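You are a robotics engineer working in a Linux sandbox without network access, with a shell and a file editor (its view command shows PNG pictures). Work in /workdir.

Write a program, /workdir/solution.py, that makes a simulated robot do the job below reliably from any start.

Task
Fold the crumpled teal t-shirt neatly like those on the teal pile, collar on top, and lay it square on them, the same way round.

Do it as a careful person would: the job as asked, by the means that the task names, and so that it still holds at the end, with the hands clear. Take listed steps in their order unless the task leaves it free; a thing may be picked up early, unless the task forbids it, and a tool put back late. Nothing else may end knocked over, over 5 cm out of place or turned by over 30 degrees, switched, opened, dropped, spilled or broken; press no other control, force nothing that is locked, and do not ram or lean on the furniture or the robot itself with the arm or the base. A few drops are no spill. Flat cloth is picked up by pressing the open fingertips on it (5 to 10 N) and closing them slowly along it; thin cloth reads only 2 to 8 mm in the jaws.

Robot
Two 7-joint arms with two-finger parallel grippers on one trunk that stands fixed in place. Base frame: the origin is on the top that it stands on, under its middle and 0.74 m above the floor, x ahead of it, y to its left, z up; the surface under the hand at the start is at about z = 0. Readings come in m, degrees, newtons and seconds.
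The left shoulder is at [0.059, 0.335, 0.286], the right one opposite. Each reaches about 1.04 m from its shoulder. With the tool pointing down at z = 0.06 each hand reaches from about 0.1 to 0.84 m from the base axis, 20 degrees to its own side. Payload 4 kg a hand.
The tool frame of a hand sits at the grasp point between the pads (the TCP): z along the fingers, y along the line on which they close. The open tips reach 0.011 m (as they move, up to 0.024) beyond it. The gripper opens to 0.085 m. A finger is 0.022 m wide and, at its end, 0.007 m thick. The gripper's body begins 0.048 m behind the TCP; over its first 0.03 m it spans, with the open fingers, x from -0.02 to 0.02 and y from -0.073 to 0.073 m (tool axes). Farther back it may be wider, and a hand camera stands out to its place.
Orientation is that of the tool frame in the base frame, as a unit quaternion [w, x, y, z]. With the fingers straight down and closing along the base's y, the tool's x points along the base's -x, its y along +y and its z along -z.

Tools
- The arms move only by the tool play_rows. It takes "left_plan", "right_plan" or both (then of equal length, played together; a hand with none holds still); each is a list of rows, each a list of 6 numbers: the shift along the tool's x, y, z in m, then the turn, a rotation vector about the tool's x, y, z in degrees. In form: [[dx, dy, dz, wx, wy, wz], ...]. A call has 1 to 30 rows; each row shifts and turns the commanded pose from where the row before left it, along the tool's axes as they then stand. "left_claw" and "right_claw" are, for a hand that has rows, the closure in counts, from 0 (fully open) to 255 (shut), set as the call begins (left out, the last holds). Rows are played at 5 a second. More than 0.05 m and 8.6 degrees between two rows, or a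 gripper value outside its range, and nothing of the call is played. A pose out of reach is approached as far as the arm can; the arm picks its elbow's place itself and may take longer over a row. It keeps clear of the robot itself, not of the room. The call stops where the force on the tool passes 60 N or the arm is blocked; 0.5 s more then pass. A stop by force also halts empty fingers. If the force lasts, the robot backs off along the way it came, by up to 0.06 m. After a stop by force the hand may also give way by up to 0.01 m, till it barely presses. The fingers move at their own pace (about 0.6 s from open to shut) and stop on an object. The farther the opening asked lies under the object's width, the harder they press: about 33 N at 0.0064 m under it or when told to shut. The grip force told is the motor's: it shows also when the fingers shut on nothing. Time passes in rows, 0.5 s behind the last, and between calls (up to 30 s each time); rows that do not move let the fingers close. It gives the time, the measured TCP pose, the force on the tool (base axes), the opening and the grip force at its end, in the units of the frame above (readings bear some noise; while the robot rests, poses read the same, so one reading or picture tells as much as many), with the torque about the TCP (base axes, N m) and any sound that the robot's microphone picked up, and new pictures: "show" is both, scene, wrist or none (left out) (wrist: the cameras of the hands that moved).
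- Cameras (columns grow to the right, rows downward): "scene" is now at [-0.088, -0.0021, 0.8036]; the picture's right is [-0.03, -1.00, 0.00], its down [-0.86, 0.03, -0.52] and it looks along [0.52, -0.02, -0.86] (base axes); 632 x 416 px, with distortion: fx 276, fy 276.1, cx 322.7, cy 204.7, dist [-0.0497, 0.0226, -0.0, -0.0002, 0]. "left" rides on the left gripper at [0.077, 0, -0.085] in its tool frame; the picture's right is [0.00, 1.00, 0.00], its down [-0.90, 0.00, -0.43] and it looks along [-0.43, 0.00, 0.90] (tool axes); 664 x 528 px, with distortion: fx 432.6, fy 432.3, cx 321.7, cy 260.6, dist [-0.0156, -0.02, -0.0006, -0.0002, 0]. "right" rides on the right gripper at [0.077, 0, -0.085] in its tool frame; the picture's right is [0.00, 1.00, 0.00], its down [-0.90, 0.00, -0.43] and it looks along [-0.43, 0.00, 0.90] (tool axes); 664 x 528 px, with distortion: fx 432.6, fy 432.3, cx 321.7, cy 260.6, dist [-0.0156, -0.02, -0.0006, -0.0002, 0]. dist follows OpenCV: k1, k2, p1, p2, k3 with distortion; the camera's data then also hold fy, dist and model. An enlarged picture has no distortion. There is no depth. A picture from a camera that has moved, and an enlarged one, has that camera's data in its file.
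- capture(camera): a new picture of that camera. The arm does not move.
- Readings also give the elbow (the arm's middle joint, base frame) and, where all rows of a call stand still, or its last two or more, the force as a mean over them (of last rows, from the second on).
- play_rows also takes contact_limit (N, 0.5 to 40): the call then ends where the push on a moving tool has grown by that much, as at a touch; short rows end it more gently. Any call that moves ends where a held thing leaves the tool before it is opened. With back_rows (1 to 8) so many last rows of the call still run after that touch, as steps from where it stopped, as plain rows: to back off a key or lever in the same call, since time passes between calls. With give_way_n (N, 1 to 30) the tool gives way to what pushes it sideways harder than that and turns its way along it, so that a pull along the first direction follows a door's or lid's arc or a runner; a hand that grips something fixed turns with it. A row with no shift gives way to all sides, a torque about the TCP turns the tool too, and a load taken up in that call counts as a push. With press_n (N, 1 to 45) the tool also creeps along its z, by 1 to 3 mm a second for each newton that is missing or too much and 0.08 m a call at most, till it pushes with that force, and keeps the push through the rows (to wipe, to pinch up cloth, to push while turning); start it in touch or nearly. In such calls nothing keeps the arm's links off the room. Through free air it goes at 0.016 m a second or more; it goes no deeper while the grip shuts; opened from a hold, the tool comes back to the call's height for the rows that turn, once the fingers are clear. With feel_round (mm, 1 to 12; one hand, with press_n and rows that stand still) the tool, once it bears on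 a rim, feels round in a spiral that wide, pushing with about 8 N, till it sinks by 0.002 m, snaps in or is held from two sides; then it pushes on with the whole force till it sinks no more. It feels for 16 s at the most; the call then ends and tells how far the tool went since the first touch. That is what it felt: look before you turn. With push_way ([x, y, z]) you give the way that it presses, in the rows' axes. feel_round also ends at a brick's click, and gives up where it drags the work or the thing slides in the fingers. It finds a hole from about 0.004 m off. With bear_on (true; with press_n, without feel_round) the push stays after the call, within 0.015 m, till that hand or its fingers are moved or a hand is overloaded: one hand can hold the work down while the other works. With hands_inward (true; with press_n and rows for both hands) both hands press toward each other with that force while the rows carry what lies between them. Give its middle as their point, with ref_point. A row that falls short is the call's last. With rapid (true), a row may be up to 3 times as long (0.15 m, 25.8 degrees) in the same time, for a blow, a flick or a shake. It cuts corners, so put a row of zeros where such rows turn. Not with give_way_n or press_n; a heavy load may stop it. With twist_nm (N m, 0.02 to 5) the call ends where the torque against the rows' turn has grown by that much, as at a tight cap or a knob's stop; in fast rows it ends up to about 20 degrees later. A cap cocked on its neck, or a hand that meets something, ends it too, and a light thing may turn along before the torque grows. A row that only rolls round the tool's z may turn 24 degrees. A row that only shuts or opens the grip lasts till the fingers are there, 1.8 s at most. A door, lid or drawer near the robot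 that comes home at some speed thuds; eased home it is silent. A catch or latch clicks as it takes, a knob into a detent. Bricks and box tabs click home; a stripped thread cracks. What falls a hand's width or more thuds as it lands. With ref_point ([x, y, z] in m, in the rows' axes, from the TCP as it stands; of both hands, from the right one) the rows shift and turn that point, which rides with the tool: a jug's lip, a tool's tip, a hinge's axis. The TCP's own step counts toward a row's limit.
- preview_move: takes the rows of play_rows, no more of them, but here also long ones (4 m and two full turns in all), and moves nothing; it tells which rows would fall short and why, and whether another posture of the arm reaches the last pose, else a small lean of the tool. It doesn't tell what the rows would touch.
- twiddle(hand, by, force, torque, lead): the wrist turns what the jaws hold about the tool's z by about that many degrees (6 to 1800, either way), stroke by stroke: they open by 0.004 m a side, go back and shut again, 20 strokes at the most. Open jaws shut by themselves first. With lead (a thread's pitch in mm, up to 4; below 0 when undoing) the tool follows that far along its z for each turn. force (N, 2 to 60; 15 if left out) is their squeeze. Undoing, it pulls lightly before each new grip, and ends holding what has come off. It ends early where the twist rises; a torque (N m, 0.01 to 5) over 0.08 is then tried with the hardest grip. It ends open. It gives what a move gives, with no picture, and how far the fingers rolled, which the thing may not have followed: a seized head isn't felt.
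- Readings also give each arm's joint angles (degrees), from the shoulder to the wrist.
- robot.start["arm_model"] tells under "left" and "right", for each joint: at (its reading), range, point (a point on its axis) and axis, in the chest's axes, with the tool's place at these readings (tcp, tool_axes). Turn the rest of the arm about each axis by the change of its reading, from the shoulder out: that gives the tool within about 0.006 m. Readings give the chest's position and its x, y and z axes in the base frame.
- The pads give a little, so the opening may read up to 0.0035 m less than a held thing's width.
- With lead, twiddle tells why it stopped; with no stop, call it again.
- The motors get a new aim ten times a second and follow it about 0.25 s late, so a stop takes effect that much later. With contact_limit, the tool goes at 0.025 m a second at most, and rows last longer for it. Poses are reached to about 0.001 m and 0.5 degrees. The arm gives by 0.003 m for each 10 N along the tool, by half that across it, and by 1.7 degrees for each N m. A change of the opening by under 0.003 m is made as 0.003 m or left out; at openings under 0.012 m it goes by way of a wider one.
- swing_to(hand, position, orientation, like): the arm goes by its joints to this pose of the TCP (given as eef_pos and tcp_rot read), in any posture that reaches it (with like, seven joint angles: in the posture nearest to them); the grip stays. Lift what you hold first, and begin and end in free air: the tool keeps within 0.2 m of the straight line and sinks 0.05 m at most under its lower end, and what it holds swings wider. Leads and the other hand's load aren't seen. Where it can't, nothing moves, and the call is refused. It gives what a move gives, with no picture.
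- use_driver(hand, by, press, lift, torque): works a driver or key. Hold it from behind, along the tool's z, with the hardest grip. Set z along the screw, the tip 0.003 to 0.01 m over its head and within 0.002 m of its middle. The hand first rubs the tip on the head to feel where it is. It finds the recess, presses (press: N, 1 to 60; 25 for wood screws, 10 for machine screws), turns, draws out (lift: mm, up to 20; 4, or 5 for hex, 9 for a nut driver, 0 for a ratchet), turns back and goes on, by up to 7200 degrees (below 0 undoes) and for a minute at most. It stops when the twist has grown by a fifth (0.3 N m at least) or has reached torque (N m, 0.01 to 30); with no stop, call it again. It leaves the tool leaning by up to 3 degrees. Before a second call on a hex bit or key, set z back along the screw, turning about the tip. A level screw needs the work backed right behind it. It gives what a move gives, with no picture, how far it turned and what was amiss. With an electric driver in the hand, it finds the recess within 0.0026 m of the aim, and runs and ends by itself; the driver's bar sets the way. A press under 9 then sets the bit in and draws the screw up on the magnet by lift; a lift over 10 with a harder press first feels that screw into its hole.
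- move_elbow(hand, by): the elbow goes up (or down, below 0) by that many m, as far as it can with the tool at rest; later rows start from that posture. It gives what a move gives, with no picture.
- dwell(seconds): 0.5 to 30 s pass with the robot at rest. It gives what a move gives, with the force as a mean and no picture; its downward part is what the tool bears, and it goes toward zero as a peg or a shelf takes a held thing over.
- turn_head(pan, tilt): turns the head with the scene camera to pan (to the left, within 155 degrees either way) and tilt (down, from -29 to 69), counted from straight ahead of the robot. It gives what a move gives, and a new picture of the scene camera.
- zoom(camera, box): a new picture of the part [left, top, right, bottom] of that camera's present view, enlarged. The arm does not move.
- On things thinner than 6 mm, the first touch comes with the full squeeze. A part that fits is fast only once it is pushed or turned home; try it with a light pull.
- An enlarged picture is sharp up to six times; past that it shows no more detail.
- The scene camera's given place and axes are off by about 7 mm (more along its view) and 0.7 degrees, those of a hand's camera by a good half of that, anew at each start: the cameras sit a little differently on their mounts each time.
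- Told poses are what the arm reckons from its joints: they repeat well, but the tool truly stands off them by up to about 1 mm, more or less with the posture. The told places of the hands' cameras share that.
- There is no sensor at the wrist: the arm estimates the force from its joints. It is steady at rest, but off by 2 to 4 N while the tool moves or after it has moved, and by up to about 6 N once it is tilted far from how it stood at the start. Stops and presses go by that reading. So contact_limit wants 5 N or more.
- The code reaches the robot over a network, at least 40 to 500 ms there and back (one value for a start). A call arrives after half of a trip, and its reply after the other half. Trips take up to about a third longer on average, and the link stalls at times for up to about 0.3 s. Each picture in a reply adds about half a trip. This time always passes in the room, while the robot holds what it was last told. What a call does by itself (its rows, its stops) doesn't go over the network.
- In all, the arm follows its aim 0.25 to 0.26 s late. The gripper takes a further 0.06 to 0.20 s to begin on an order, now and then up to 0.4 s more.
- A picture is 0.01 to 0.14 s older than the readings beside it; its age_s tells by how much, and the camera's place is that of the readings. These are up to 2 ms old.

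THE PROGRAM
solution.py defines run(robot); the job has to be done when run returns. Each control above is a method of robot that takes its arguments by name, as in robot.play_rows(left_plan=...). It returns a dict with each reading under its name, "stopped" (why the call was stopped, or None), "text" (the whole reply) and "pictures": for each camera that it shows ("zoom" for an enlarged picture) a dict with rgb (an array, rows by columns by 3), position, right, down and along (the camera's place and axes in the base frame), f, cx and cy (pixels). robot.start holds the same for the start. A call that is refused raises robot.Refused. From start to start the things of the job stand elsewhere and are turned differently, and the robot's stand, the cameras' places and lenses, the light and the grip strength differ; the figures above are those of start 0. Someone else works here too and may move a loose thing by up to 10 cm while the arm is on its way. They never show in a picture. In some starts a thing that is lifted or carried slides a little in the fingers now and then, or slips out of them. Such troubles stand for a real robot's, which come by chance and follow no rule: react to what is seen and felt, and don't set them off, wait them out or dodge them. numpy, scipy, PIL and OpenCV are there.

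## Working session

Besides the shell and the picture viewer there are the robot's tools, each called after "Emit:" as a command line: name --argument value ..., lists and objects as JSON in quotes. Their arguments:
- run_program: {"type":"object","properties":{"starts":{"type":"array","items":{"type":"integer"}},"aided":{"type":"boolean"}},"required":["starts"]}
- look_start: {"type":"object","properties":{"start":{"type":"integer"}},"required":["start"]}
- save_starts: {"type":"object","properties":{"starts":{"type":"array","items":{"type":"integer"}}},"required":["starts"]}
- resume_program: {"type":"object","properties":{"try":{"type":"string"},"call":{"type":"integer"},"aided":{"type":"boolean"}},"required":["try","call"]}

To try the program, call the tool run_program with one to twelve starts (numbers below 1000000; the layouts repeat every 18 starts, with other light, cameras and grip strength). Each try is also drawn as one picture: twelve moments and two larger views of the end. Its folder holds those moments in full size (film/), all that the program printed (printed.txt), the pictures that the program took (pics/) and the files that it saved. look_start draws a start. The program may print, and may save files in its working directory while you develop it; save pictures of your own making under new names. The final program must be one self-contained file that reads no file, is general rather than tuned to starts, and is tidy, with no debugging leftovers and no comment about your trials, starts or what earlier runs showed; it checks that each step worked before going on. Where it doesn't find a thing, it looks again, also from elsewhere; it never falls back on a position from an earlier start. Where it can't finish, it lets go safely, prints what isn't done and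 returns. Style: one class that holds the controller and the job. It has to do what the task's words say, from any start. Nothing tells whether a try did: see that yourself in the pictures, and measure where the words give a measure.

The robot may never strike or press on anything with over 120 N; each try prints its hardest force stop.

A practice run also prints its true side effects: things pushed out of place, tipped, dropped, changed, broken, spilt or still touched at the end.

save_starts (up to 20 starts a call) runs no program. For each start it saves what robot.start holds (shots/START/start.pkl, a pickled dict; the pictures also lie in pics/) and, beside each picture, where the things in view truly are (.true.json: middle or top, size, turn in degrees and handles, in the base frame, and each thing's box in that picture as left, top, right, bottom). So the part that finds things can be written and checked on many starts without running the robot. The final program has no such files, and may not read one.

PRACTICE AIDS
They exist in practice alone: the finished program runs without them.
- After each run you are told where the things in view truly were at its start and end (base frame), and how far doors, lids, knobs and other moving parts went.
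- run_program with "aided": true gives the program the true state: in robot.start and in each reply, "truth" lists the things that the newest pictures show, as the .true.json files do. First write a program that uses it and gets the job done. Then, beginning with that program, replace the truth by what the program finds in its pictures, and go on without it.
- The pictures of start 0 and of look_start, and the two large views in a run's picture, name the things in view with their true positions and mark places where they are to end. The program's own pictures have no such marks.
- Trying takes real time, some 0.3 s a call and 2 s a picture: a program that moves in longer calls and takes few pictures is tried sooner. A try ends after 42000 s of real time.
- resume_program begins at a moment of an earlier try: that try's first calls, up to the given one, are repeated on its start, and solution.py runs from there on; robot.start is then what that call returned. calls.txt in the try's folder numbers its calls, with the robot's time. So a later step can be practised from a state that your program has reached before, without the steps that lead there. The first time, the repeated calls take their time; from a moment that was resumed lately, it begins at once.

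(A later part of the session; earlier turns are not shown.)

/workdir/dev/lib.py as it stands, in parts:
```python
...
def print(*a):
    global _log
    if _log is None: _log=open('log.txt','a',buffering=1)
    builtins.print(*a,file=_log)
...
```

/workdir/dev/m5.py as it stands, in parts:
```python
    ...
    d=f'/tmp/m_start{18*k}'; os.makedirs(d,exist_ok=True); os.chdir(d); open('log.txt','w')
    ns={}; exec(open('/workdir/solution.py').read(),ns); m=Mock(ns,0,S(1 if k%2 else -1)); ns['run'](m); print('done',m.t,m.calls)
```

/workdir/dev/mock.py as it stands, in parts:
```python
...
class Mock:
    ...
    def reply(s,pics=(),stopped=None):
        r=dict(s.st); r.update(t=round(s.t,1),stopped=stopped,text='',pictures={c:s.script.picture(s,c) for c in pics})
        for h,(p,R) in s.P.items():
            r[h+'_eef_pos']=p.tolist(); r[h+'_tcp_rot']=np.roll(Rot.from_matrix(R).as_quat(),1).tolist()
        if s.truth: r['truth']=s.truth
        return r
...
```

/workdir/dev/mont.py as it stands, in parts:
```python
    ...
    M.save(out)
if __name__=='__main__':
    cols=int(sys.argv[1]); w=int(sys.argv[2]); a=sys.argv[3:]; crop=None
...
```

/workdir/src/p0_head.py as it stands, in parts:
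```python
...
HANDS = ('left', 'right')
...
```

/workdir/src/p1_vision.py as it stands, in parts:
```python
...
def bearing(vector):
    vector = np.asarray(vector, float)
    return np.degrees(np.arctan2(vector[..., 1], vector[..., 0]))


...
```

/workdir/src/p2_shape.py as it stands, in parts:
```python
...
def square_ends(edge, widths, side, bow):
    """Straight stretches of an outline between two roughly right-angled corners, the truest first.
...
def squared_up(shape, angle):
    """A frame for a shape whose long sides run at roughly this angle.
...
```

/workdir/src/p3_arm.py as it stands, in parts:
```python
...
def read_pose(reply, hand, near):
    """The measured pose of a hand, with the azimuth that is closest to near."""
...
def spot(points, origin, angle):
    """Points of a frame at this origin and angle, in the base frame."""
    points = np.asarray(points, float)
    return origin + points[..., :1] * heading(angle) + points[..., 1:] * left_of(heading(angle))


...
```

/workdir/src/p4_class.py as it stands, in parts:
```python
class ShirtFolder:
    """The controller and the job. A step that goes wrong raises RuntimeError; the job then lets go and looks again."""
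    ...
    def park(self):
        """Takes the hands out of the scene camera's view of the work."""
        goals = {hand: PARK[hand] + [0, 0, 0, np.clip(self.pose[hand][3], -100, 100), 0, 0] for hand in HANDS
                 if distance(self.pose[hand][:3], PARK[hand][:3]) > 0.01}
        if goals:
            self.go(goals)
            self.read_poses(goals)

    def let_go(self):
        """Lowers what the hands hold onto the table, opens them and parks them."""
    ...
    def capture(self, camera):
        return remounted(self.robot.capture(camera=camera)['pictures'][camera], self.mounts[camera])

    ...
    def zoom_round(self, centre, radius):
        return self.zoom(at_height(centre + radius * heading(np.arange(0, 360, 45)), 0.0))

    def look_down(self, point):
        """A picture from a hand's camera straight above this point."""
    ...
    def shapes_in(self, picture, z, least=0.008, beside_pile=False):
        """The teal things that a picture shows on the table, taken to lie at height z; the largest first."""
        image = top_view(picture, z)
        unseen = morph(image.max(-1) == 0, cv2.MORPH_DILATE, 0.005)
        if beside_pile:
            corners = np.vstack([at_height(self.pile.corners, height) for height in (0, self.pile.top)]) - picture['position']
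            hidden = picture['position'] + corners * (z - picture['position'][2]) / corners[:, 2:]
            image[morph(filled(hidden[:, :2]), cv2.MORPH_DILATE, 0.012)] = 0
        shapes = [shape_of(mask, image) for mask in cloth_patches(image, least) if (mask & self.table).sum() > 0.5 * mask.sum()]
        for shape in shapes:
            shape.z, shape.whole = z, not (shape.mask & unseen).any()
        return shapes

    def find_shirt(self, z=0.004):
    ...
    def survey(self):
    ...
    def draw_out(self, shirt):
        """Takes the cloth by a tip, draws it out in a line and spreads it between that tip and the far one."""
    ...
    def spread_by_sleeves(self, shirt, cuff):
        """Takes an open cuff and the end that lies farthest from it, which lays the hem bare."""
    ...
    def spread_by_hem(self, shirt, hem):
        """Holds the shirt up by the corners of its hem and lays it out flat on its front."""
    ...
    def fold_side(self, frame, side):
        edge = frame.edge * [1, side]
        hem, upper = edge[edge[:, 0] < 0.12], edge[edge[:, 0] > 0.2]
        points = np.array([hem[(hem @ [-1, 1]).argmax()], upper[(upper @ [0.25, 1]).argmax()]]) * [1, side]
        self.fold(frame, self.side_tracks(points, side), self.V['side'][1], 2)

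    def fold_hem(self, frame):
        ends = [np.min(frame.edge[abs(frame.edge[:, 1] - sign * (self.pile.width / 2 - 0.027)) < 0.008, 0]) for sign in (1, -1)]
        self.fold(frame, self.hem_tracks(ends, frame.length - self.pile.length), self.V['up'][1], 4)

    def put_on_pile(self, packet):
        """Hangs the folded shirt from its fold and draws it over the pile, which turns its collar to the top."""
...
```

```bash
cd /workdir/dev && cat > mock2.py <<'E'
import numpy as np, pickle, cv2, sys, os, time
from scipy.spatial.transform import Rotation as Rot
from mock import Mock
PILES={0:(.332,.443,91),1:(.332,.343,91),2:(.232,.543,91),3:(.282,.293,91),4:(.168,-.643,-89),5:(.332,.243,91),6:(.282,.543,91),7:(.282,.393,91),8:(.282,.393,91),9:(.332,.343,91),10:(.282,.393,91),11:(.332,.443,91),12:(.282,.443,91),13:(.548,.361,46),14:(.282,.393,91),15:(.332,.143,91),16:(.282,.393,91),17:(.168,-.543,-89)}
HEAPS=[(.361,.02),(.345,-.022),(.241,.077),(.266,-.137),(.225,-.24),(.341,-.166),(.295,.105),(.246,.003),(.29,-.053),(.305,-.02),(.236,.018),(.383,.029),(.22,.022),(.182,.077),(.296,-.034),(.306,-.278),(.305,-.042),(.154,-.154)]
def hd(a): return np.array([np.cos(np.radians(a)),np.sin(np.radians(a))])
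def fr(P,o,a): P=np.array(P,float); return o+P[...,:1]*hd(a)+P[...,1:]*hd(a+90)
def mir(P): return np.vstack([P,(np.array(P)*[1,-1])[::-1]])
SH=dict(heap=[(-.085,.105),(-.09,-.03),(-.03,-.085),(0,-.125),(.05,-.085),(.105,-.05),(.09,.02),(.07,.08),(-.02,.09)],
 line=[(-.01,.02),(.40,.13),(.47,.07),(.42,-.01),(.46,-.06),(.42,-.11),(-.01,-.02)],
 diag=[(-.03,.24),(.115,.06),(.145,.095),(.24,.06),(.215,-.04),(.16,-.145),(.01,-.22),(-.06,-.21)],
 sleeves=mir([(-.05,.0),(0,.24),(.04,.155),(.28,.155)]),
 flat=mir([(-.014,0.),(-.014,.155),(.236,.155),(.22,.195),(.30,.25),(.38,.137),(.42,.052),(.405,.025),(.40,0)]))
PK=mir([(0,0),(0,.094),(.205,.094),(.228,.052),(.213,.025),(.21,0)])
class World(Mock):
    def __init__(s,ns,start,seed=0):
        Mock.__init__(s,ns,start,None); s.script=s; s.rng=np.random.default_rng(seed*100+start)
        px,py,yaw=PILES[start]; s.ta=yaw-91; s.tc=fr([-.135,-.29],np.array([px,py]),s.ta)
        s.pa=yaw+90; s.po=np.array([px,py])-.114*hd(s.pa)
        s.state='heap'; s.polys=[fr(SH['heap'],np.array(HEAPS[start]),s.rng.uniform(-60,60))]; s.marks=[]
        n=cv2.GaussianBlur(s.rng.normal(size=(1000,1000)).astype(np.float32),(0,0),2); s.tex=1+0.06*n/n.std()
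        s.err={c:np.r_[s.rng.normal(size=3)*.004,s.rng.normal(size=3)*.006] for c in('scene','left','right')}
        s.pan=0; s.held={}; s.trace=[]; s.face=None; s.events=[]; s.onpile=None
    def cam(s,c):
        if c=='scene':
            d=dict(s.start['pictures']['scene']); Rz=Rot.from_euler('z',s.pan,degrees=True).as_matrix()
            d.update(position=np.array([-.0916,0,.8]),right=Rz@[0,-1,0],down=Rz@[-.882,0,-.4713],along=Rz@[.4713,0,-.882]); shp=(416,632)
        else:
            d=dict(s.start['pictures'][c]); p,R=s.P[c]
            d.update(position=p+R@[.077,0,-.085],right=R@[0,1,0],down=R@[-.9022,0,-.4314],along=R@[-.4314,0,.9022]); shp=(528,664)
        d['dist']=np.zeros(5); d['fy']=d['f']; return d,shp
    def picture(s,m,c):
        name='scene' if c=='zoom' else c; d,shp=s.cam(name)
        if c=='zoom':
            l,t,r,b=s.box; assert r>l and b>t; k=min(632/(r-l),415/(b-t)); d.update(f=d['f']*k,fy=d['f']*k,cx=316-((l+r)/2-d['cx'])*k,cy=207-((t+b)/2-d['cy'])*k)
        T=s.ns['remounted'](d,s.err[name]); v,u=np.mgrid[:shp[0],:shp[1]]
        ray=((u-d['cx'])/d['f'])[...,None]*T['right']+((v-d['cy'])/d['f'])[...,None]*T['down']+T['along']
        P=(T['position']-ray*T['position'][2]/np.minimum(ray[...,2:],-1e-3))[...,:2]-s.tc
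        a,b=P@hd(s.ta),P@hd(s.ta+90); on=(abs(a)<.375)&(abs(b)<.75)
        t=cv2.remap(s.tex,(500+a/.0016).astype(np.float32),(500+b/.0016).astype(np.float32),cv2.INTER_LINEAR)
        im=np.where(on[...,None],t[...,None]*[200,168,118],[140,85,62]).clip(1,255).astype(np.uint8)
        def poly(P,z,col):
            P=np.asarray(P); q=s.ns['project'](T,P if P.shape[1]==3 else np.c_[P,np.full(len(P),z)])
            if q.min()>-5000: cv2.fillPoly(im,[np.rint(q*8).astype(np.int32)],col,cv2.LINE_AA,3)
        ring=0.015*np.array([hd(a) for a in range(0,360,30)])
        def cherries(o,a,z):
            for b in(.017,-.017): poly(fr([.06,b],o,a)+ring,z,(215,75,65))
        poly(fr(PK,s.po,s.pa),.01,(50,110,110)); poly(fr(PK,s.po,s.pa),.034,(60,125,125)); cherries(s.po,s.pa,.042)
        for P in s.polys: poly(P,{'packet':.015,'strip':.008}.get(s.state,.004),(60,125,125))
        if s.onpile: poly(fr(PK,*s.onpile),.055,(60,125,125)); cherries(*s.onpile,.065)
        if s.state=='hang' and s.face:
            Q=s.poses(); m=(Q['left'][:3]+Q['right'][:3])/2
            poly(m+[0,0,-.26]+np.c_[0*ring[:,0],ring*[2,1]],0,(215,75,65))
        poly([(-.1,.03),(.06,.03),(.06,-.03),(-.1,-.03)],.115,(30,30,32))
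        d['rgb']=im; return d
    def zoom(s,camera,box): s.box=box; return s.reply(['zoom'])
    def turn_head(s,pan,tilt): s.pan=pan; return Mock.turn_head(s,pan,tilt)
    def poses(s):
        Q=Mock.poses(s)
        if getattr(s,'held',None): s.trace.append(Q)
        return Q
    def play_rows(s,**k):
        Q=s.poses(); gone=[]
        for h in('left','right'):
            c=k.get(h+'_claw')
            if c==255 and h not in s.held:
                s.held[h]=Q[h].copy()
                d=max(cv2.pointPolygonTest((P*1000).astype(np.float32),tuple(Q[h][:2]*1000),True) for P in s.polys) if s.polys else 0
                if d<3 or d>30: print('   pinch depth',h,round(d),s.state)
            elif c is not None and c<255 and h in s.held: gone.append(h)
        if gone: s.release(gone,Q)
        r=Mock.play_rows(s,**k); Q=s.poses()
        if s.held and min(Q[h][2] for h in s.held)>.3 and s.state not in('hang','packet'):
            s.before=s.state; s.state='hang'; s.polys=[]; s.face=s.rng.random()<.5
        if len(s.held)==1 and not gone and s.state!='line' and s.state!='packet':
            h,=s.held
            if Q[h][2]<.04 and max(q[h][2] for q in s.trace)>.35:
                s.state='line'; s.polys=[fr(SH['line'],Q[h][:2],s.drag([h])+s.rng.normal()*4)]; s.events.append(('line',h,Q[h].round(2).tolist(),round(s.drag([h]))))
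        return r
    def drag(s,hs):
        M=np.array([np.mean([q[h][:3] for h in hs],0) for q in s.trace]); k=np.flatnonzero(M[:,2]>.2)[-1]; v=M[k]-M[-1]
        return np.degrees(np.arctan2(v[1],v[0]))
    def release(s,hs,Q):
        was=dict(s.held)
        for h in hs: del s.held[h]
        if s.state=='hang':
            o=np.mean([Q[h][:2] for h in hs],0); a=s.drag(hs)
            s.state={'line':'diag','diag':'sleeves'}.get(s.before,'flat'); P=np.array(SH[s.state])*[1,s.rng.choice([1,-1])]
            s.polys=[fr(P,o+s.rng.normal(size=2)*.006,a+s.rng.normal()*2)]; s.events.append((s.state,o.round(2).tolist(),round(a)))
            if s.state=='flat':
                left=np.sign((Q['left'][:2]-Q['right'][:2])@hd(a+90)); assert (left>0)==s.face,'face up'
        elif s.state=='packet':
            h,=hs; s.polys=[]; a=s.fa+180+Q[h][3]-was[h][3]; s.onpile=(Q[h][:2]-.012*hd(a),a); s.state='done'
            s.events.append(('put',h,(s.onpile[0]-s.po).round(3).tolist(),round((a-s.pa+180)%360-180),Q[h].round(2).tolist()))
        elif s.state!='line':
            A=np.mean([was[h][:2] for h in hs],0); B=np.mean([Q[h][:2] for h in hs],0); m=(A+B)/2; n=(A-B)/np.linalg.norm(A-B); out=[]
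            for P in s.polys:
                for sg in(-1,1):
                    d=sg*(P-m)@n; R=[]
                    for i in range(len(P)):
                        j=(i+1)%len(P)
                        if d[i]>=0: R.append(P[i])
                        if d[i]*d[j]<0: R.append(P[i]+(P[j]-P[i])*d[i]/(d[i]-d[j]))
                    if len(R)>2: R=np.array(R); out.append(R if sg<0 else R-2*((R-m)@n)[:,None]*n)
            s.polys=out; s.state={'flat':'half','half':'strip','strip':'packet'}[s.state]; s.fa=np.degrees(np.arctan2(-n[1],-n[0]))
            s.events.append((s.state,*[(h[0],was[h][3:].round().tolist(),Q[h][3:].round().tolist()) for h in hs]))
        if not s.held: s.trace=[]
if __name__=='__main__':
    for st in map(int,sys.argv[2:]):
        d=f'/tmp/m_start{st+18*int(sys.argv[1])}'; os.makedirs(d,exist_ok=True); os.chdir(d); open('log.txt','w')
        ns={}; exec(compile(open('/workdir/solution.py').read(),'/workdir/solution.py','exec'),ns); m=World(ns,st,int(sys.argv[1])); t=time.time(); print('== layout',st)
        ns['run'](m); print('  end',m.state,f't={m.t:.0f} calls={m.calls} cpu={time.time()-t:.0f}',*m.events,sep=' ')
E
cat > devwrap.py <<'E'


import time, os, re, builtins, pickle, traceback
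np.set_printoptions(precision=3, suppress=True, linewidth=200)
_log=open('log.txt','a',buffering=1)
def log(*a): builtins.print(*a,file=_log)
def start_no(): return int(re.findall(r'start(\d+)',os.getcwd())[-1])
class Spy:
    def __init__(s,robot): s.r=robot; s.start=robot.start; s.Refused=robot.Refused; s.n=0; s.t0=time.time(); s.truth=None; s.piles=None; s.t=0
    def __getattr__(s,name):
        def call(**k):
            r=getattr(s.r,name)(**k); s.n+=1; s.t=r.get('t',s.t)
            if name=='play_rows':
                hs=[h for h in HANDS if h+'_plan' in k]
                log(f"{s.n} t={r['t']} w={time.time()-s.t0:.0f} n={len(k[hs[0]+'_plan'])} {str(r['stopped'] or '')[:60]}",*[f"{h[0]}: {read_pose(r,h,0)[:3]} {read_pose(r,h,0)[3:].round()} F{np.array(r[h+'_wrist_force']).round()} o={r[h+'_opening']}" for h in hs])
                for ln in r['text'].split('\n'):
                    if 'reach' in ln or 'sound' in ln or 'heard' in ln: log('     !',ln[:200])
            else: log(s.n,name,k)
            T=r.get('truth') or []
            for t in T:
                if 'own_corners' in t: s.truth=t
            s.piles=[t for t in T if 'folded' in t['name'] and 'own_corners' not in t] or s.piles
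            return r
        return call
def traced(cls):
    for name in 'survey draw_out take_far_tip spread_by_sleeves spread_by_hem front_faces_robot fold_side fold_hem put_on_pile let_go has_moved measure_pile find_shirt'.split():
        def wrap(f,name=name):
            def g(self,*a,**k):
                if name not in('has_moved','find_shirt','front_faces_robot','measure_pile'): log('==',name)
                r=f(self,*a,**k)
                if name=='find_shirt':
                    t=self.robot.truth or {}
                    log(f'   LOOK {self.robot.n} area={r.area:.3f} print={r.printed:.4f}',{k:np.array(t[k])[...,:2].tolist() if k!='lies_open' and k!='top_z' else t[k] for k in('own_corners','neck','lies_open','top_z') if k in t})
                elif name=='measure_pile' and r: log('   pile',{k:np.round(v,3).tolist() for k,v in vars(self.pile).items() if k!='corners'},[(p['centre'],p.get('yaw')) for p in self.robot.piles or []])
                elif name=='survey': pickle.dump(self.mounts,open('mounts.pkl','wb')); log('   hub',self.hub,*[f'\n   {k}: '+' '.join(f'{p.origin.round(2)}{p.angle}:{p.cost:.1f}' for p in sorted(v,key=lambda p:p.cost)[:7]) for k,v in self.places.items()])
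                elif isinstance(r,(bool,np.bool_)) and (r or name!='has_moved'): log('  ',name,r)
                return r
            return g
        setattr(cls,name,wrap(getattr(cls,name)))
traced(ShirtFolder)
E
cat > e6.py <<'E'
def run(robot):
    s=ShirtFolder(Spy(robot)); k=(start_no()//18)%12
    s.V=dict(hem=[(0,0.032,0.014,0),(45,0.035,0.014,35),(90,0.035,0.016,35),(0,0.032,0.014,35)][k%4],
           side=[(90,0.036,0,0.7),(90,0.036,30,0.7),(0,0.036,20,0.7)][k%3],sleeve=[(0.035,0.03),(0.02,0.01)][k//6],
           up=[(0,0.04,0),(0,0.04,30),(90,0.032,20),(0,0.034,30)][(k//3)%4],
           carry=[(0,0.06,0.012,45),(0,0.045,0.008,20),(90,0.06,0.02,45),(0,0.075,0.02,55)][(k+k//4)%4])
    log(s.V); s.survey(); hems=0; story=[]
    for n in range(7):
        try:
            sh=s.find_shirt()
            H=[e for e in square_ends(sh.edge,(0.27,0.35),0.09,0.025) if e.flaw<1.7]; C=[e for e in square_ends(sh.edge,(0.08,0.12),0.035,0.01) if e.flaw<1.6]
            log('   hems',[(round(e.width,3),round(e.flaw,2)) for e in H],'cuffs',[(round(e.width,3),round(e.flaw,2)) for e in C])
            if H:
                f=squared_up(sh,bearing(H[0].inward)); log('   flat?',f.length,f.width)
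                if f.length>0.375 and sh.printed<0.0002 and sh.area>0.115: break
            if H and sh.area>0.08: story.append('hem'); s.spread_by_hem(sh,H[0])
            elif C and sh.area>0.06: story.append('cuff'); s.spread_by_sleeves(sh,C[0])
            else: story.append('draw'); s.draw_out(sh)
        except RuntimeError as e: log('TROUBLE',e); story.append(str(e)[:40]); s.let_go()
        if s.robot.t>190: print(story,'gave up'); return
    else: print(story,'gave up'); return
    try:
        half=f.width/2; s.fold_side(f,1)
        f=squared_up(s.find_shirt(),f.angle); log('   half',f.length,f.width); d=half-f.width/2
        f.origin=spot([0,d],f.origin,f.angle); f.edge=f.edge-[0,d]; s.fold_side(f,-1)
        f=squared_up(s.find_shirt(0.008),f.angle); log('   strip',f.length,f.width); s.fold_hem(f)
        f=squared_up(s.find_shirt(0.015),f.angle); log('   packet',f.length,f.width); s.put_on_pile(f)
        s.look_down(s.pile.centre); s.park(); s.zoom_round(s.pile.centre,0.2); log('   END',s.robot.truth,s.robot.piles); story.append('put')
    except RuntimeError as e: log('TROUBLE',e); story.append(str(e)[:40]); s.let_go()
    print(story)
E
cat > mk.sh <<'E'
#!/bin/bash
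cd /workdir; cat src/p0_head.py src/p1_vision.py src/p2_shape.py src/p3_arm.py src/p4_class.py > solution.py; for f in "$@"; do cat dev/$f >> solution.py; done; python3 -m py_compile solution.py; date
E
./mk.sh devwrap.py e6.py; python3 mock2.py 0 0 2>&1 | cut -c1-900; cat /tmp/m_start0/log.txt | cut -c1-220 | head -60
```

```text
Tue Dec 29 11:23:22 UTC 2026
== layout 0
Traceback (most recent call last):
  File "/workdir/dev/mock2.py", line 112, in <module>
    ns['run'](m); print('  end',m.state,f't={m.t:.0f} calls={m.calls} cpu={time.time()-t:.0f}',*m.events,sep=' ')
    ~~~~~~~~~^^^
  File "/workdir/solution.py", line 1090, in run
    log(s.V); s.survey(); hems=0; story=[]
              ~~~~~~~~^^
  File "/workdir/solution.py", line 1073, in g
    r=f(self,*a,**k)
  File "/workdir/solution.py", line 770, in survey
    views = self.calibrate()
  File "/workdir/solution.py", line 759, in calibrate
    self.go({hand: np.array([x, y * SIDE[hand], 0.33, turn * first[hand], lean, 0]) for hand in HANDS}, FULL_OPENING)
    ~~~~~~~^^^^^^^^^^^^^^^^^^^^^^^^^^^^^^^^^^^^^^^^^^^^^^^^^^^^^^^^^^^^^^^^^^^^^^^^^^^^^^^^^^^^^^^^^^^^^^^^^^^^^^^^^^
  File "/workdir/solution.py", line 608, in go
    if not any(self.travel(goals, least, opening) for least in (0.005, -0.01, -0.04, -0.1)):
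           ~~~^^^^^^^^^^^^^^^^^^^^^^^^^^^^^^^^^^^^^^^^^^^^^^^^^^^^^^^^^^^^^^^^^^^^^^^^^^^^^
  File "/workdir/solution.py", line 608, in <genexpr>
    if not any(self.travel(goals, least, opening) for least in (0.005, -0.01, -0.04, -0.1)):
               ~~~~~~~~~~~^^^^^^^^^^^^^^^^^^^^^^^
  File "/workdir/solution.py", line 603, in travel
    self.move(leg, opening=opening)
    ~~~~~~~~~^^^^^^^^^^^^^^^^^^^^^^
  File "/workdir/solution.py", line 564, in move
    self.reply = self.robot.play_rows(**rows, **options)
                 ~~~~~~~~~~~~~~~~~~~~^^^^^^^^^^^^^^^^^^^
  File "/workdir/solution.py", line 1055, in call
    r=getattr(s.r,name)(**k); s.n+=1; s.t=r.get('t',s.t)
  File "/workdir/dev/mock2.py", line 72, in play_rows
    r=Mock.play_rows(s,**k); Q=s.poses()
  File "/workdir/dev/mock.py", line 38, in play_rows
    if v<worst.get(key,(0.0,))[0]: worst[key]=(round(float(v),3),Q['left'].round(2).tolist(),Q['right'].round(2).tolist())
       ^^^^^^^^^^^^^^^^^^^^^^^^^^
ValueError: The truth value of an array with more than one element is ambiguous. Use a.any() or a.all()
{'hem': (0, 0.032, 0.014, 0), 'side': (90, 0.036, 0, 0.7), 'sleeve': (0.035, 0.03), 'up': (0, 0.04, 0), 'carry': (0, 0.06, 0.012, 45)}
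== survey
1 turn_head {'pan': 0, 'tilt': 62}
```

```bash
cd /workdir; ls; ls src dev runs; wc -l src/*.py dev/*.py; cat src/p0_head.py
```

```text
__pycache__
dev
pics
runs
shots
solution.py
src
start0
dev:
cam.py
devwrap.py
e1.py
e2.py
e3.py
e4.py
e5.py
e6.py
kin.py
lib.py
m5.py
mk.sh
mock.py
mock2.py
mont.py
pick.py
t_cal.py
t_cal2.py
t_shape.py
t_wood.py
vis.py

runs:
002_start0
003_start0
003_start18
003_start36
003_start54
004_start0
004_start108
004_start126
004_start18
004_start36
004_start54
004_start72
004_start90
005_start0
005_start13
005_start15
005_start2
005_start4

src:
p0_head.py
p1_vision.py
p2_shape.py
p3_arm.py
p4_class.py
    58 src/p0_head.py
   159 src/p1_vision.py
   113 src/p2_shape.py
   204 src/p3_arm.py
   509 src/p4_class.py
    15 dev/cam.py
    40 dev/devwrap.py
     8 dev/e1.py
    20 dev/e2.py
    41 dev/e3.py
    28 dev/e4.py
   206 dev/e5.py
    30 dev/e6.py
    23 dev/kin.py
   102 dev/lib.py
    24 dev/m5.py
    46 dev/mock.py
   112 dev/mock2.py
    18 dev/mont.py
     4 dev/pick.py
    20 dev/t_cal.py
    13 dev/t_cal2.py
    12 dev/t_shape.py
     8 dev/t_wood.py
    14 dev/vis.py
  1827 total
"""Folds a crumpled t-shirt and lays it on the pile of folded ones.

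Lengths are in m and angles in degrees, all in the base frame. A hand's pose is the vector
[x, y, z, azimuth, lean_x, lean_y]: the place of the shut fingertips, the side to which the hand's
camera stands out (the fingers close across it) and the lean of the fingers from straight down.
"""
import itertools
from types import SimpleNamespace

import cv2
import numpy as np
from scipy import ndimage, optimize
from scipy.spatial.transform import Rotation

HANDS = ('left', 'right')
SIDE = {'left': 1.0, 'right': -1.0}

# Top views: a row is a step along x and a column a step along y.
CELL = 0.0015
CORNER = np.array([-0.3, -0.96])
SHAPE = (800, 1280)

EDGE_STEP = 0.002

# The robot
TIP = 0.024                     # shut fingertips beyond the TCP
FULL_OPENING = 0.0855
UPPER_ARM, FOREARM, HAND = 0.4208, 0.3143, 0.3335
SHOULDER = {hand: np.array([0.06, 0.33 * SIDE[hand], 0.2858]) for hand in HANDS}
ROW_TURN = 8.0

# Balls (x, y, z, radius) that enclose a hand, in its tool axes from the fingertips, and the fixed parts.
HAND_BALLS = np.array([[0, 0, -0.022, 0.02], [0, 0.032, -0.07, 0.03], [0, -0.032, -0.07, 0.03],
                       [0, 0, -0.115, 0.044], [0, 0, -0.17, 0.047], [0, 0, -0.25, 0.047], [0, 0, -HAND, 0.052],
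                       [0.086, 0, -0.115, 0.034], [0.056, 0.028, -0.185, 0.026], [0.056, -0.028, -0.185, 0.026]])
TRUNK_BALLS = np.array([[0.06, y, z, radius] for y in (0.33, -0.33)
                        for z, radius in ((0.03, 0.05), (0.09, 0.05), (0.15, 0.05), (0.22, 0.055), (0.286, 0.065))]
                       + [[0, 0, 0.04, 0.048], [0.03, 0, 0.115, 0.036], [-0.09, 0, 0.8, 0.08]]
                       + [[-0.02 - 0.08 * z, 0, z, 0.042] for z in np.arange(0.14, 0.75, 0.08)])

COMFORT = 0.025                 # the margin below which a pose begins to cost

# How readily a pose gives way: degrees of azimuth, of lean toward the camera's side and of lean across it.
RIGID = 0.01
PINCHING = (18.0, 18.0, 2.0)
CARRYING = (35.0, 30.0, 30.0)
LANDING = (25.0, 20.0, 20.0)
GRABBING = (45.0, 18.0, 2.0)
DANGLING = (90.0, 40.0, 40.0)
FOLDING = [PINCHING] + [LANDING] * 6 + [CARRYING] * 2
PARK = {hand: np.array([0.37, 0.35 * SIDE[hand], 0.33, 0, 0, 0]) for hand in HANDS}

# The t-shirt, spread out
SHIRT_LENGTH = 0.435
HEM_WIDTH = 0.31
SLEEVE_TIP = np.array([0.315, 0.25])    # from the hem toward the collar, and from the middle to the side
LAYER = 0.0009
LINE_DEPTH, SPREAD_DEPTH, HEM_DEPTH = 0.44, 0.31, 0.415     # how far it hangs from one tip, two tips and its hem
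```

```bash
cd /workdir; cat src/p1_vision.py src/p2_shape.py
```

```text
# ---------------------------------------------------------------- plane geometry

def unit(vector):
    vector = np.asarray(vector, float)
    return vector / np.maximum(np.linalg.norm(vector, axis=-1, keepdims=True), 1e-9)


def heading(angle):
    """The level unit vector at this angle."""
    return np.stack([np.cos(np.radians(angle)), np.sin(np.radians(angle))], -1)


def bearing(vector):
    vector = np.asarray(vector, float)
    return np.degrees(np.arctan2(vector[..., 1], vector[..., 0]))


def left_of(vector):
    vector = np.asarray(vector, float)
    return np.stack([-vector[..., 1], vector[..., 0]], -1)


def wrapped(angle):
    return (angle + 180.0) % 360.0 - 180.0


def distance(a, b):
    return np.linalg.norm(np.asarray(a, float) - b, axis=-1)


# ---------------------------------------------------------------- cameras

def camera_axes(picture):
    return np.stack([picture['right'], picture['down'], picture['along']], 1)


def remounted(picture, error):
    """The picture with its camera shifted and turned by error, in the camera's own axes."""
    axes = camera_axes(picture)
    right, down, along = (axes @ Rotation.from_rotvec(error[3:]).as_matrix()).T
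    return {**picture, 'position': picture['position'] + axes @ error[:3], 'right': right, 'down': down, 'along': along}


def project(picture, points):
    """The pixels (column, row) that show these points; far outside the picture where none does."""
    local = (np.asarray(points, float) - picture['position']) @ camera_axes(picture)
    x, y = np.moveaxis(local[..., :2] / np.maximum(local[..., 2:], 1e-3), -1, 0)
    k1, k2, p1, p2, k3 = picture.get('dist', np.zeros(5))
    r2 = np.minimum(x * x + y * y, 2.5)
    gain = 1 + r2 * (k1 + r2 * (k2 + r2 * k3))
    column = picture['cx'] + picture['f'] * (x * gain + 2 * p1 * x * y + p2 * (r2 + 2 * x * x))
    row = picture['cy'] + picture.get('fy', picture['f']) * (y * gain + 2 * p2 * x * y + p1 * (r2 + 2 * y * y))
    return np.where((r2 < 2.5)[..., None], np.stack([column, row], -1), -1e4)


def at_height(points, z):
    points = np.asarray(points, float)
    return np.concatenate([points, np.full(points.shape[:-1] + (1,), z)], -1)


def cell_points(cells):
    return CORNER + CELL * np.asarray(cells, float)


def point_cells(points):
    return np.clip(np.rint((np.asarray(points) - CORNER) / CELL).astype(int), 0, np.array(SHAPE) - 1)


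def sample(raster, points):
    cells = point_cells(points)
    return raster[cells[..., 0], cells[..., 1]]


def top_view(picture, z=0.0):
    """The picture as if everything in it lay at height z and were seen from above; black where unseen."""
    coarse = np.stack(np.meshgrid(np.arange(1.5, SHAPE[0], 4), np.arange(1.5, SHAPE[1], 4), indexing='ij'), -1)
    pixels = project(picture, at_height(cell_points(coarse), z)).astype(np.float32)
    return cv2.remap(picture['rgb'], cv2.resize(pixels, SHAPE[::-1]), None, cv2.INTER_LINEAR)


def disc(radius):
    size = 2 * int(round(radius / CELL)) + 1
    return cv2.getStructuringElement(cv2.MORPH_ELLIPSE, (size, size))


def morph(mask, operation, radius):
    return cv2.morphologyEx(mask.astype(np.uint8), operation, disc(radius)) > 0


def hues(image):
    """The logarithms of red over green and of green over blue, and the brightness."""
    smooth = cv2.GaussianBlur(image.astype(np.float32), (0, 0), 0.8) + 3
    red, green, blue = np.moveaxis(smooth, -1, 0)
    return np.log(red / green), np.log(green / blue), green


def wood_mask(image):
    """Where a top view shows the bare table: the prevailing warm colour, paler in glare and deeper in shade."""
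    red, yellow, bright = hues(image)
    warm = (red > 0.02) & (red < 0.33) & (yellow > 0.13) & (yellow > red) & (bright > 50)
    if warm.sum() < 1000:
        return warm
    deeper = yellow - np.median(yellow[warm])
    redder = red - np.median(red[warm]) - 0.45 * deeper
    like = (abs(redder) < 0.06) & (deeper > -0.17) & (deeper < 0.35) & (bright > 35)
    return morph(morph(like, cv2.MORPH_CLOSE, 0.003), cv2.MORPH_OPEN, 0.012)


def wood_grain(picture):
    """The fine pattern of the table in a top view, and where there is any."""
    image = top_view(picture)
    wood = morph(wood_mask(image), cv2.MORPH_ERODE, 0.01)
    shade = np.log(image[..., 1:].sum(-1, dtype=np.float32) + 4)
    return (cv2.GaussianBlur(shade, (0, 0), 1.2) - cv2.GaussianBlur(shade, (0, 0), 5)) * wood, wood


def grain_matches(first, second, half=28, reach=30):
    """Pairs of table points at which two results of wood_grain show the same patch."""
    pairs, margin = [], half + reach
    for row, column in itertools.product(range(margin, SHAPE[0] - margin, 36), range(margin, SHAPE[1] - margin, 36)):
        patch = np.s_[row - half:row + half + 1, column - half:column + half + 1]
        if second[1][patch].mean() < 0.95 or first[1][patch].mean() < 0.8:
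            continue
        window = first[0][row - margin:row + margin + 1, column - margin:column + margin + 1]
        score = cv2.matchTemplate(window, second[0][patch], cv2.TM_CCOEFF_NORMED)
        i, j = np.unravel_index(score.argmax(), score.shape)
        if score[i, j] < 0.6 or min(i, j) == 0 or max(i, j) == 2 * reach:
            continue
        fine = [0.5 * (a - c) / min(a - 2 * b + c, -1e-6) for a, b, c in (score[i - 1:i + 2, j], score[i, j - 1:j + 2])]
        pairs.append([[row + i - reach + fine[0], column + j - reach + fine[1]], [row, column]])
    return cell_points(np.reshape(pairs, (-1, 2, 2)))


def mount_errors(views):
    """How each camera sits on its mount, from the table's grain in (camera name, picture) views."""
    names = ['scene', *HANDS]
    grains = [wood_grain(picture) for _, picture in views]
    links = []
    for a, b in itertools.combinations(range(len(views)), 2):
        pairs = grain_matches(grains[a], grains[b]) if views[b][0] != 'scene' else []
        if len(pairs) >= 4:
            links.append([(*views[k], at_height(pairs[:, end], 0.0)) for end, k in enumerate((a, b))])
    spread = np.array([[0.006] * 3 + [0.01] * 3] + 2 * [[0.004] * 3 + [0.006] * 3])

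    def landing(name, picture, points, errors):
        true = remounted(picture, errors[names.index(name)])
        rays = (points - picture['position']) @ camera_axes(picture) @ camera_axes(true).T
        return (true['position'] - rays * true['position'][2] / rays[:, 2:])[:, :2]

    def misfit(scaled):
        errors = scaled.reshape(3, 6) * spread
        return np.concatenate([0.5 * scaled] + [(landing(*a, errors) - landing(*b, errors)).ravel() / 0.0015 for a, b in links])

    rough = optimize.least_squares(misfit, np.zeros(18), loss='soft_l1').x
    fit = optimize.least_squares(misfit, rough, loss='cauchy')
    agreeing = int((abs(fit.fun[18:]).reshape(-1, 2).max(1) < 1.5).sum())
    return dict(zip(names, fit.x.reshape(3, 6) * spread)), agreeing


# ---------------------------------------------------------------- cloth in a top view

def print_mask(image):
    """The red of the print on a shirt's front."""
    red, _, bright = hues(image)
    return (red > 0.72) & (image[..., 0] > 110) & (bright > 15)


def cloth_patches(image, least=0.008):
    """Masks of the teal things in a top view that cover at least that area, the largest first."""
    red, yellow, bright = hues(image)
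    teal = morph((red < -0.14) & (yellow > -0.17) & (yellow < 0.3) & (bright > 12), cv2.MORPH_OPEN, 0.0015)
    cloth = teal | (morph(print_mask(image), cv2.MORPH_DILATE, 0.004) & morph(teal, cv2.MORPH_CLOSE, 0.025))
    labels, count = ndimage.label(morph(cloth, cv2.MORPH_CLOSE, 0.003))
    areas = np.bincount(labels.ravel(), minlength=count + 1)[1:] * CELL ** 2
    return [ndimage.binary_fill_holes(labels == k + 1) for k in np.argsort(-areas) if areas[k] > least]


def outline(mask):
    """The edge of a mask as evenly spaced points, counterclockwise."""
    contour = max(cv2.findContours(mask.astype(np.uint8), cv2.RETR_EXTERNAL, cv2.CHAIN_APPROX_NONE)[0], key=len)
    points = ndimage.gaussian_filter1d(cell_points(contour[:, 0, ::-1]), 1.5, axis=0, mode='wrap')
    if (left_of(points) * np.roll(points, -1, 0)).sum() < 0:
        points = points[::-1]
    closed = np.vstack([points, points[:1]])
    along = np.r_[0, np.cumsum(distance(closed[1:], closed[:-1]))]
    even = np.arange(0, along[-1], EDGE_STEP)
    return np.stack([np.interp(even, along, closed[:, k]) for k in (0, 1)], 1)


def shape_of(mask, image):
    cells = np.argwhere(mask)
    marks = cell_points(np.argwhere(print_mask(image) & mask))
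    return SimpleNamespace(mask=mask, image=image, edge=outline(mask), centre=cell_points(cells.mean(0)),
                           area=len(cells) * CELL ** 2, marks=marks, printed=len(marks) * CELL ** 2)


def corners(edge, scale=0.03, least=42.0):
    """The outward corners of an outline, in order: index, point, turn and the way into the cloth."""
    span = int(scale / EDGE_STEP)
    behind, ahead = unit(edge - np.roll(edge, span, 0)), unit(np.roll(edge, -span, 0) - edge)
    turn = wrapped(bearing(ahead) - bearing(behind))
    peaks = (turn >= ndimage.maximum_filter1d(turn, 2 * span - 1, mode='wrap')) & (turn > least)
    return [SimpleNamespace(index=k, point=edge[k], turn=turn[k], inward=unit(ahead[k] - behind[k]))
            for k in np.flatnonzero(peaks)]


def square_ends(edge, widths, side, bow):
    """Straight stretches of an outline between two roughly right-angled corners, the truest first.

    Their width lies within widths, they bow by bow at most, and the edges next to them are followed for side.
    """
    found, ends = corners(edge), []
    for first, second in itertools.permutations(found, 2):
        width = distance(first.point, second.point)
        steps = (second.index - first.index) % len(edge)
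        if not widths[0] < width < widths[1] or steps * EDGE_STEP > 1.25 * width:
            continue
        across = unit(second.point - first.point)
        inward = left_of(across)
        sag = abs((edge[(first.index + np.arange(steps)) % len(edge)] - first.point) @ inward).max()
        run = int(side / EDGE_STEP)
        sides = [edge[(first.index - run) % len(edge)] - first.point, edge[(second.index + run) % len(edge)] - second.point]
        skew = max(abs(wrapped(bearing(way) - bearing(inward))) for way in sides)
        if sag < bow and skew < 35 and min(np.linalg.norm(sides, axis=1)) > 0.85 * side:
            flaw = sag / bow + skew / 35 + 2 * abs(width - np.mean(widths)) / np.ptp(widths)
            ends.append(SimpleNamespace(points=np.array([first.point, second.point]), middle=(first.point + second.point) / 2,
                                        across=across, inward=inward, width=width, flaw=flaw))
    return sorted(ends, key=lambda end: end.flaw)


def squared_up(shape, angle):
    """A frame for a shape whose long sides run at roughly this angle.

    Its origin is the middle of the near end (the hem or the fold); edge is the outline in that frame.
    """
    ways = bearing(np.roll(shape.edge, -10, 0) - np.roll(shape.edge, 10, 0))
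    for spread in (30, 12, 8):
        off = wrapped(2 * (ways - angle)) / 2
        sides = [off[(abs(off) < spread) & (np.sign(heading(ways) @ heading(angle)) == sign)] for sign in (1, -1)]
        angle += np.mean([np.median(side) for side in sides if len(side) > 10] or [0])
    axes = np.array([heading(angle), left_of(heading(angle))])
    edge = shape.edge @ axes.T
    near = np.percentile(edge[:, 0], 8)
    band = edge[(edge[:, 0] > near + 0.04) & (edge[:, 0] < near + 0.14), 1]
    sides = [np.median(band[sign * (band - band.mean()) > 0]) for sign in (1, -1)]
    middle, width = np.mean(sides), sides[0] - sides[1]
    near = np.median(edge[(abs(edge[:, 1] - middle) < 0.4 * width) & (edge[:, 0] < near + 0.06), 0])
    edge = edge - [near, middle]
    return SimpleNamespace(origin=np.array([near, middle]) @ axes, angle=angle, edge=edge, width=width,
                           length=edge[:, 0].max(), shape=shape)


def box_round(edge):
    """The centre, length, width and lengthwise angle of the smallest rectangle round an outline."""
    points = cv2.boxPoints(cv2.minAreaRect(edge.astype(np.float32))).astype(float)
    short, long = sorted([points[1] - points[0], points[2] - points[1]], key=np.linalg.norm)
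    return points.mean(0), np.linalg.norm(long), np.linalg.norm(short), bearing(long)


def crossing(rays):
    """The point that lies closest to these (origin, point) rays."""
    across = [np.eye(3) - np.outer(unit(point - origin), unit(point - origin)) for origin, point in rays]
    return np.linalg.lstsq(np.vstack(across), np.concatenate([m @ ray[0] for m, ray in zip(across, rays)]), rcond=None)[0]


def filled(points):
    """A mask of the convex area round these points."""
    mask = np.zeros(SHAPE, np.uint8)
    cv2.fillConvexPoly(mask, cv2.convexHull(point_cells(points)[:, ::-1].astype(np.int32)), 1)
    return mask > 0
```

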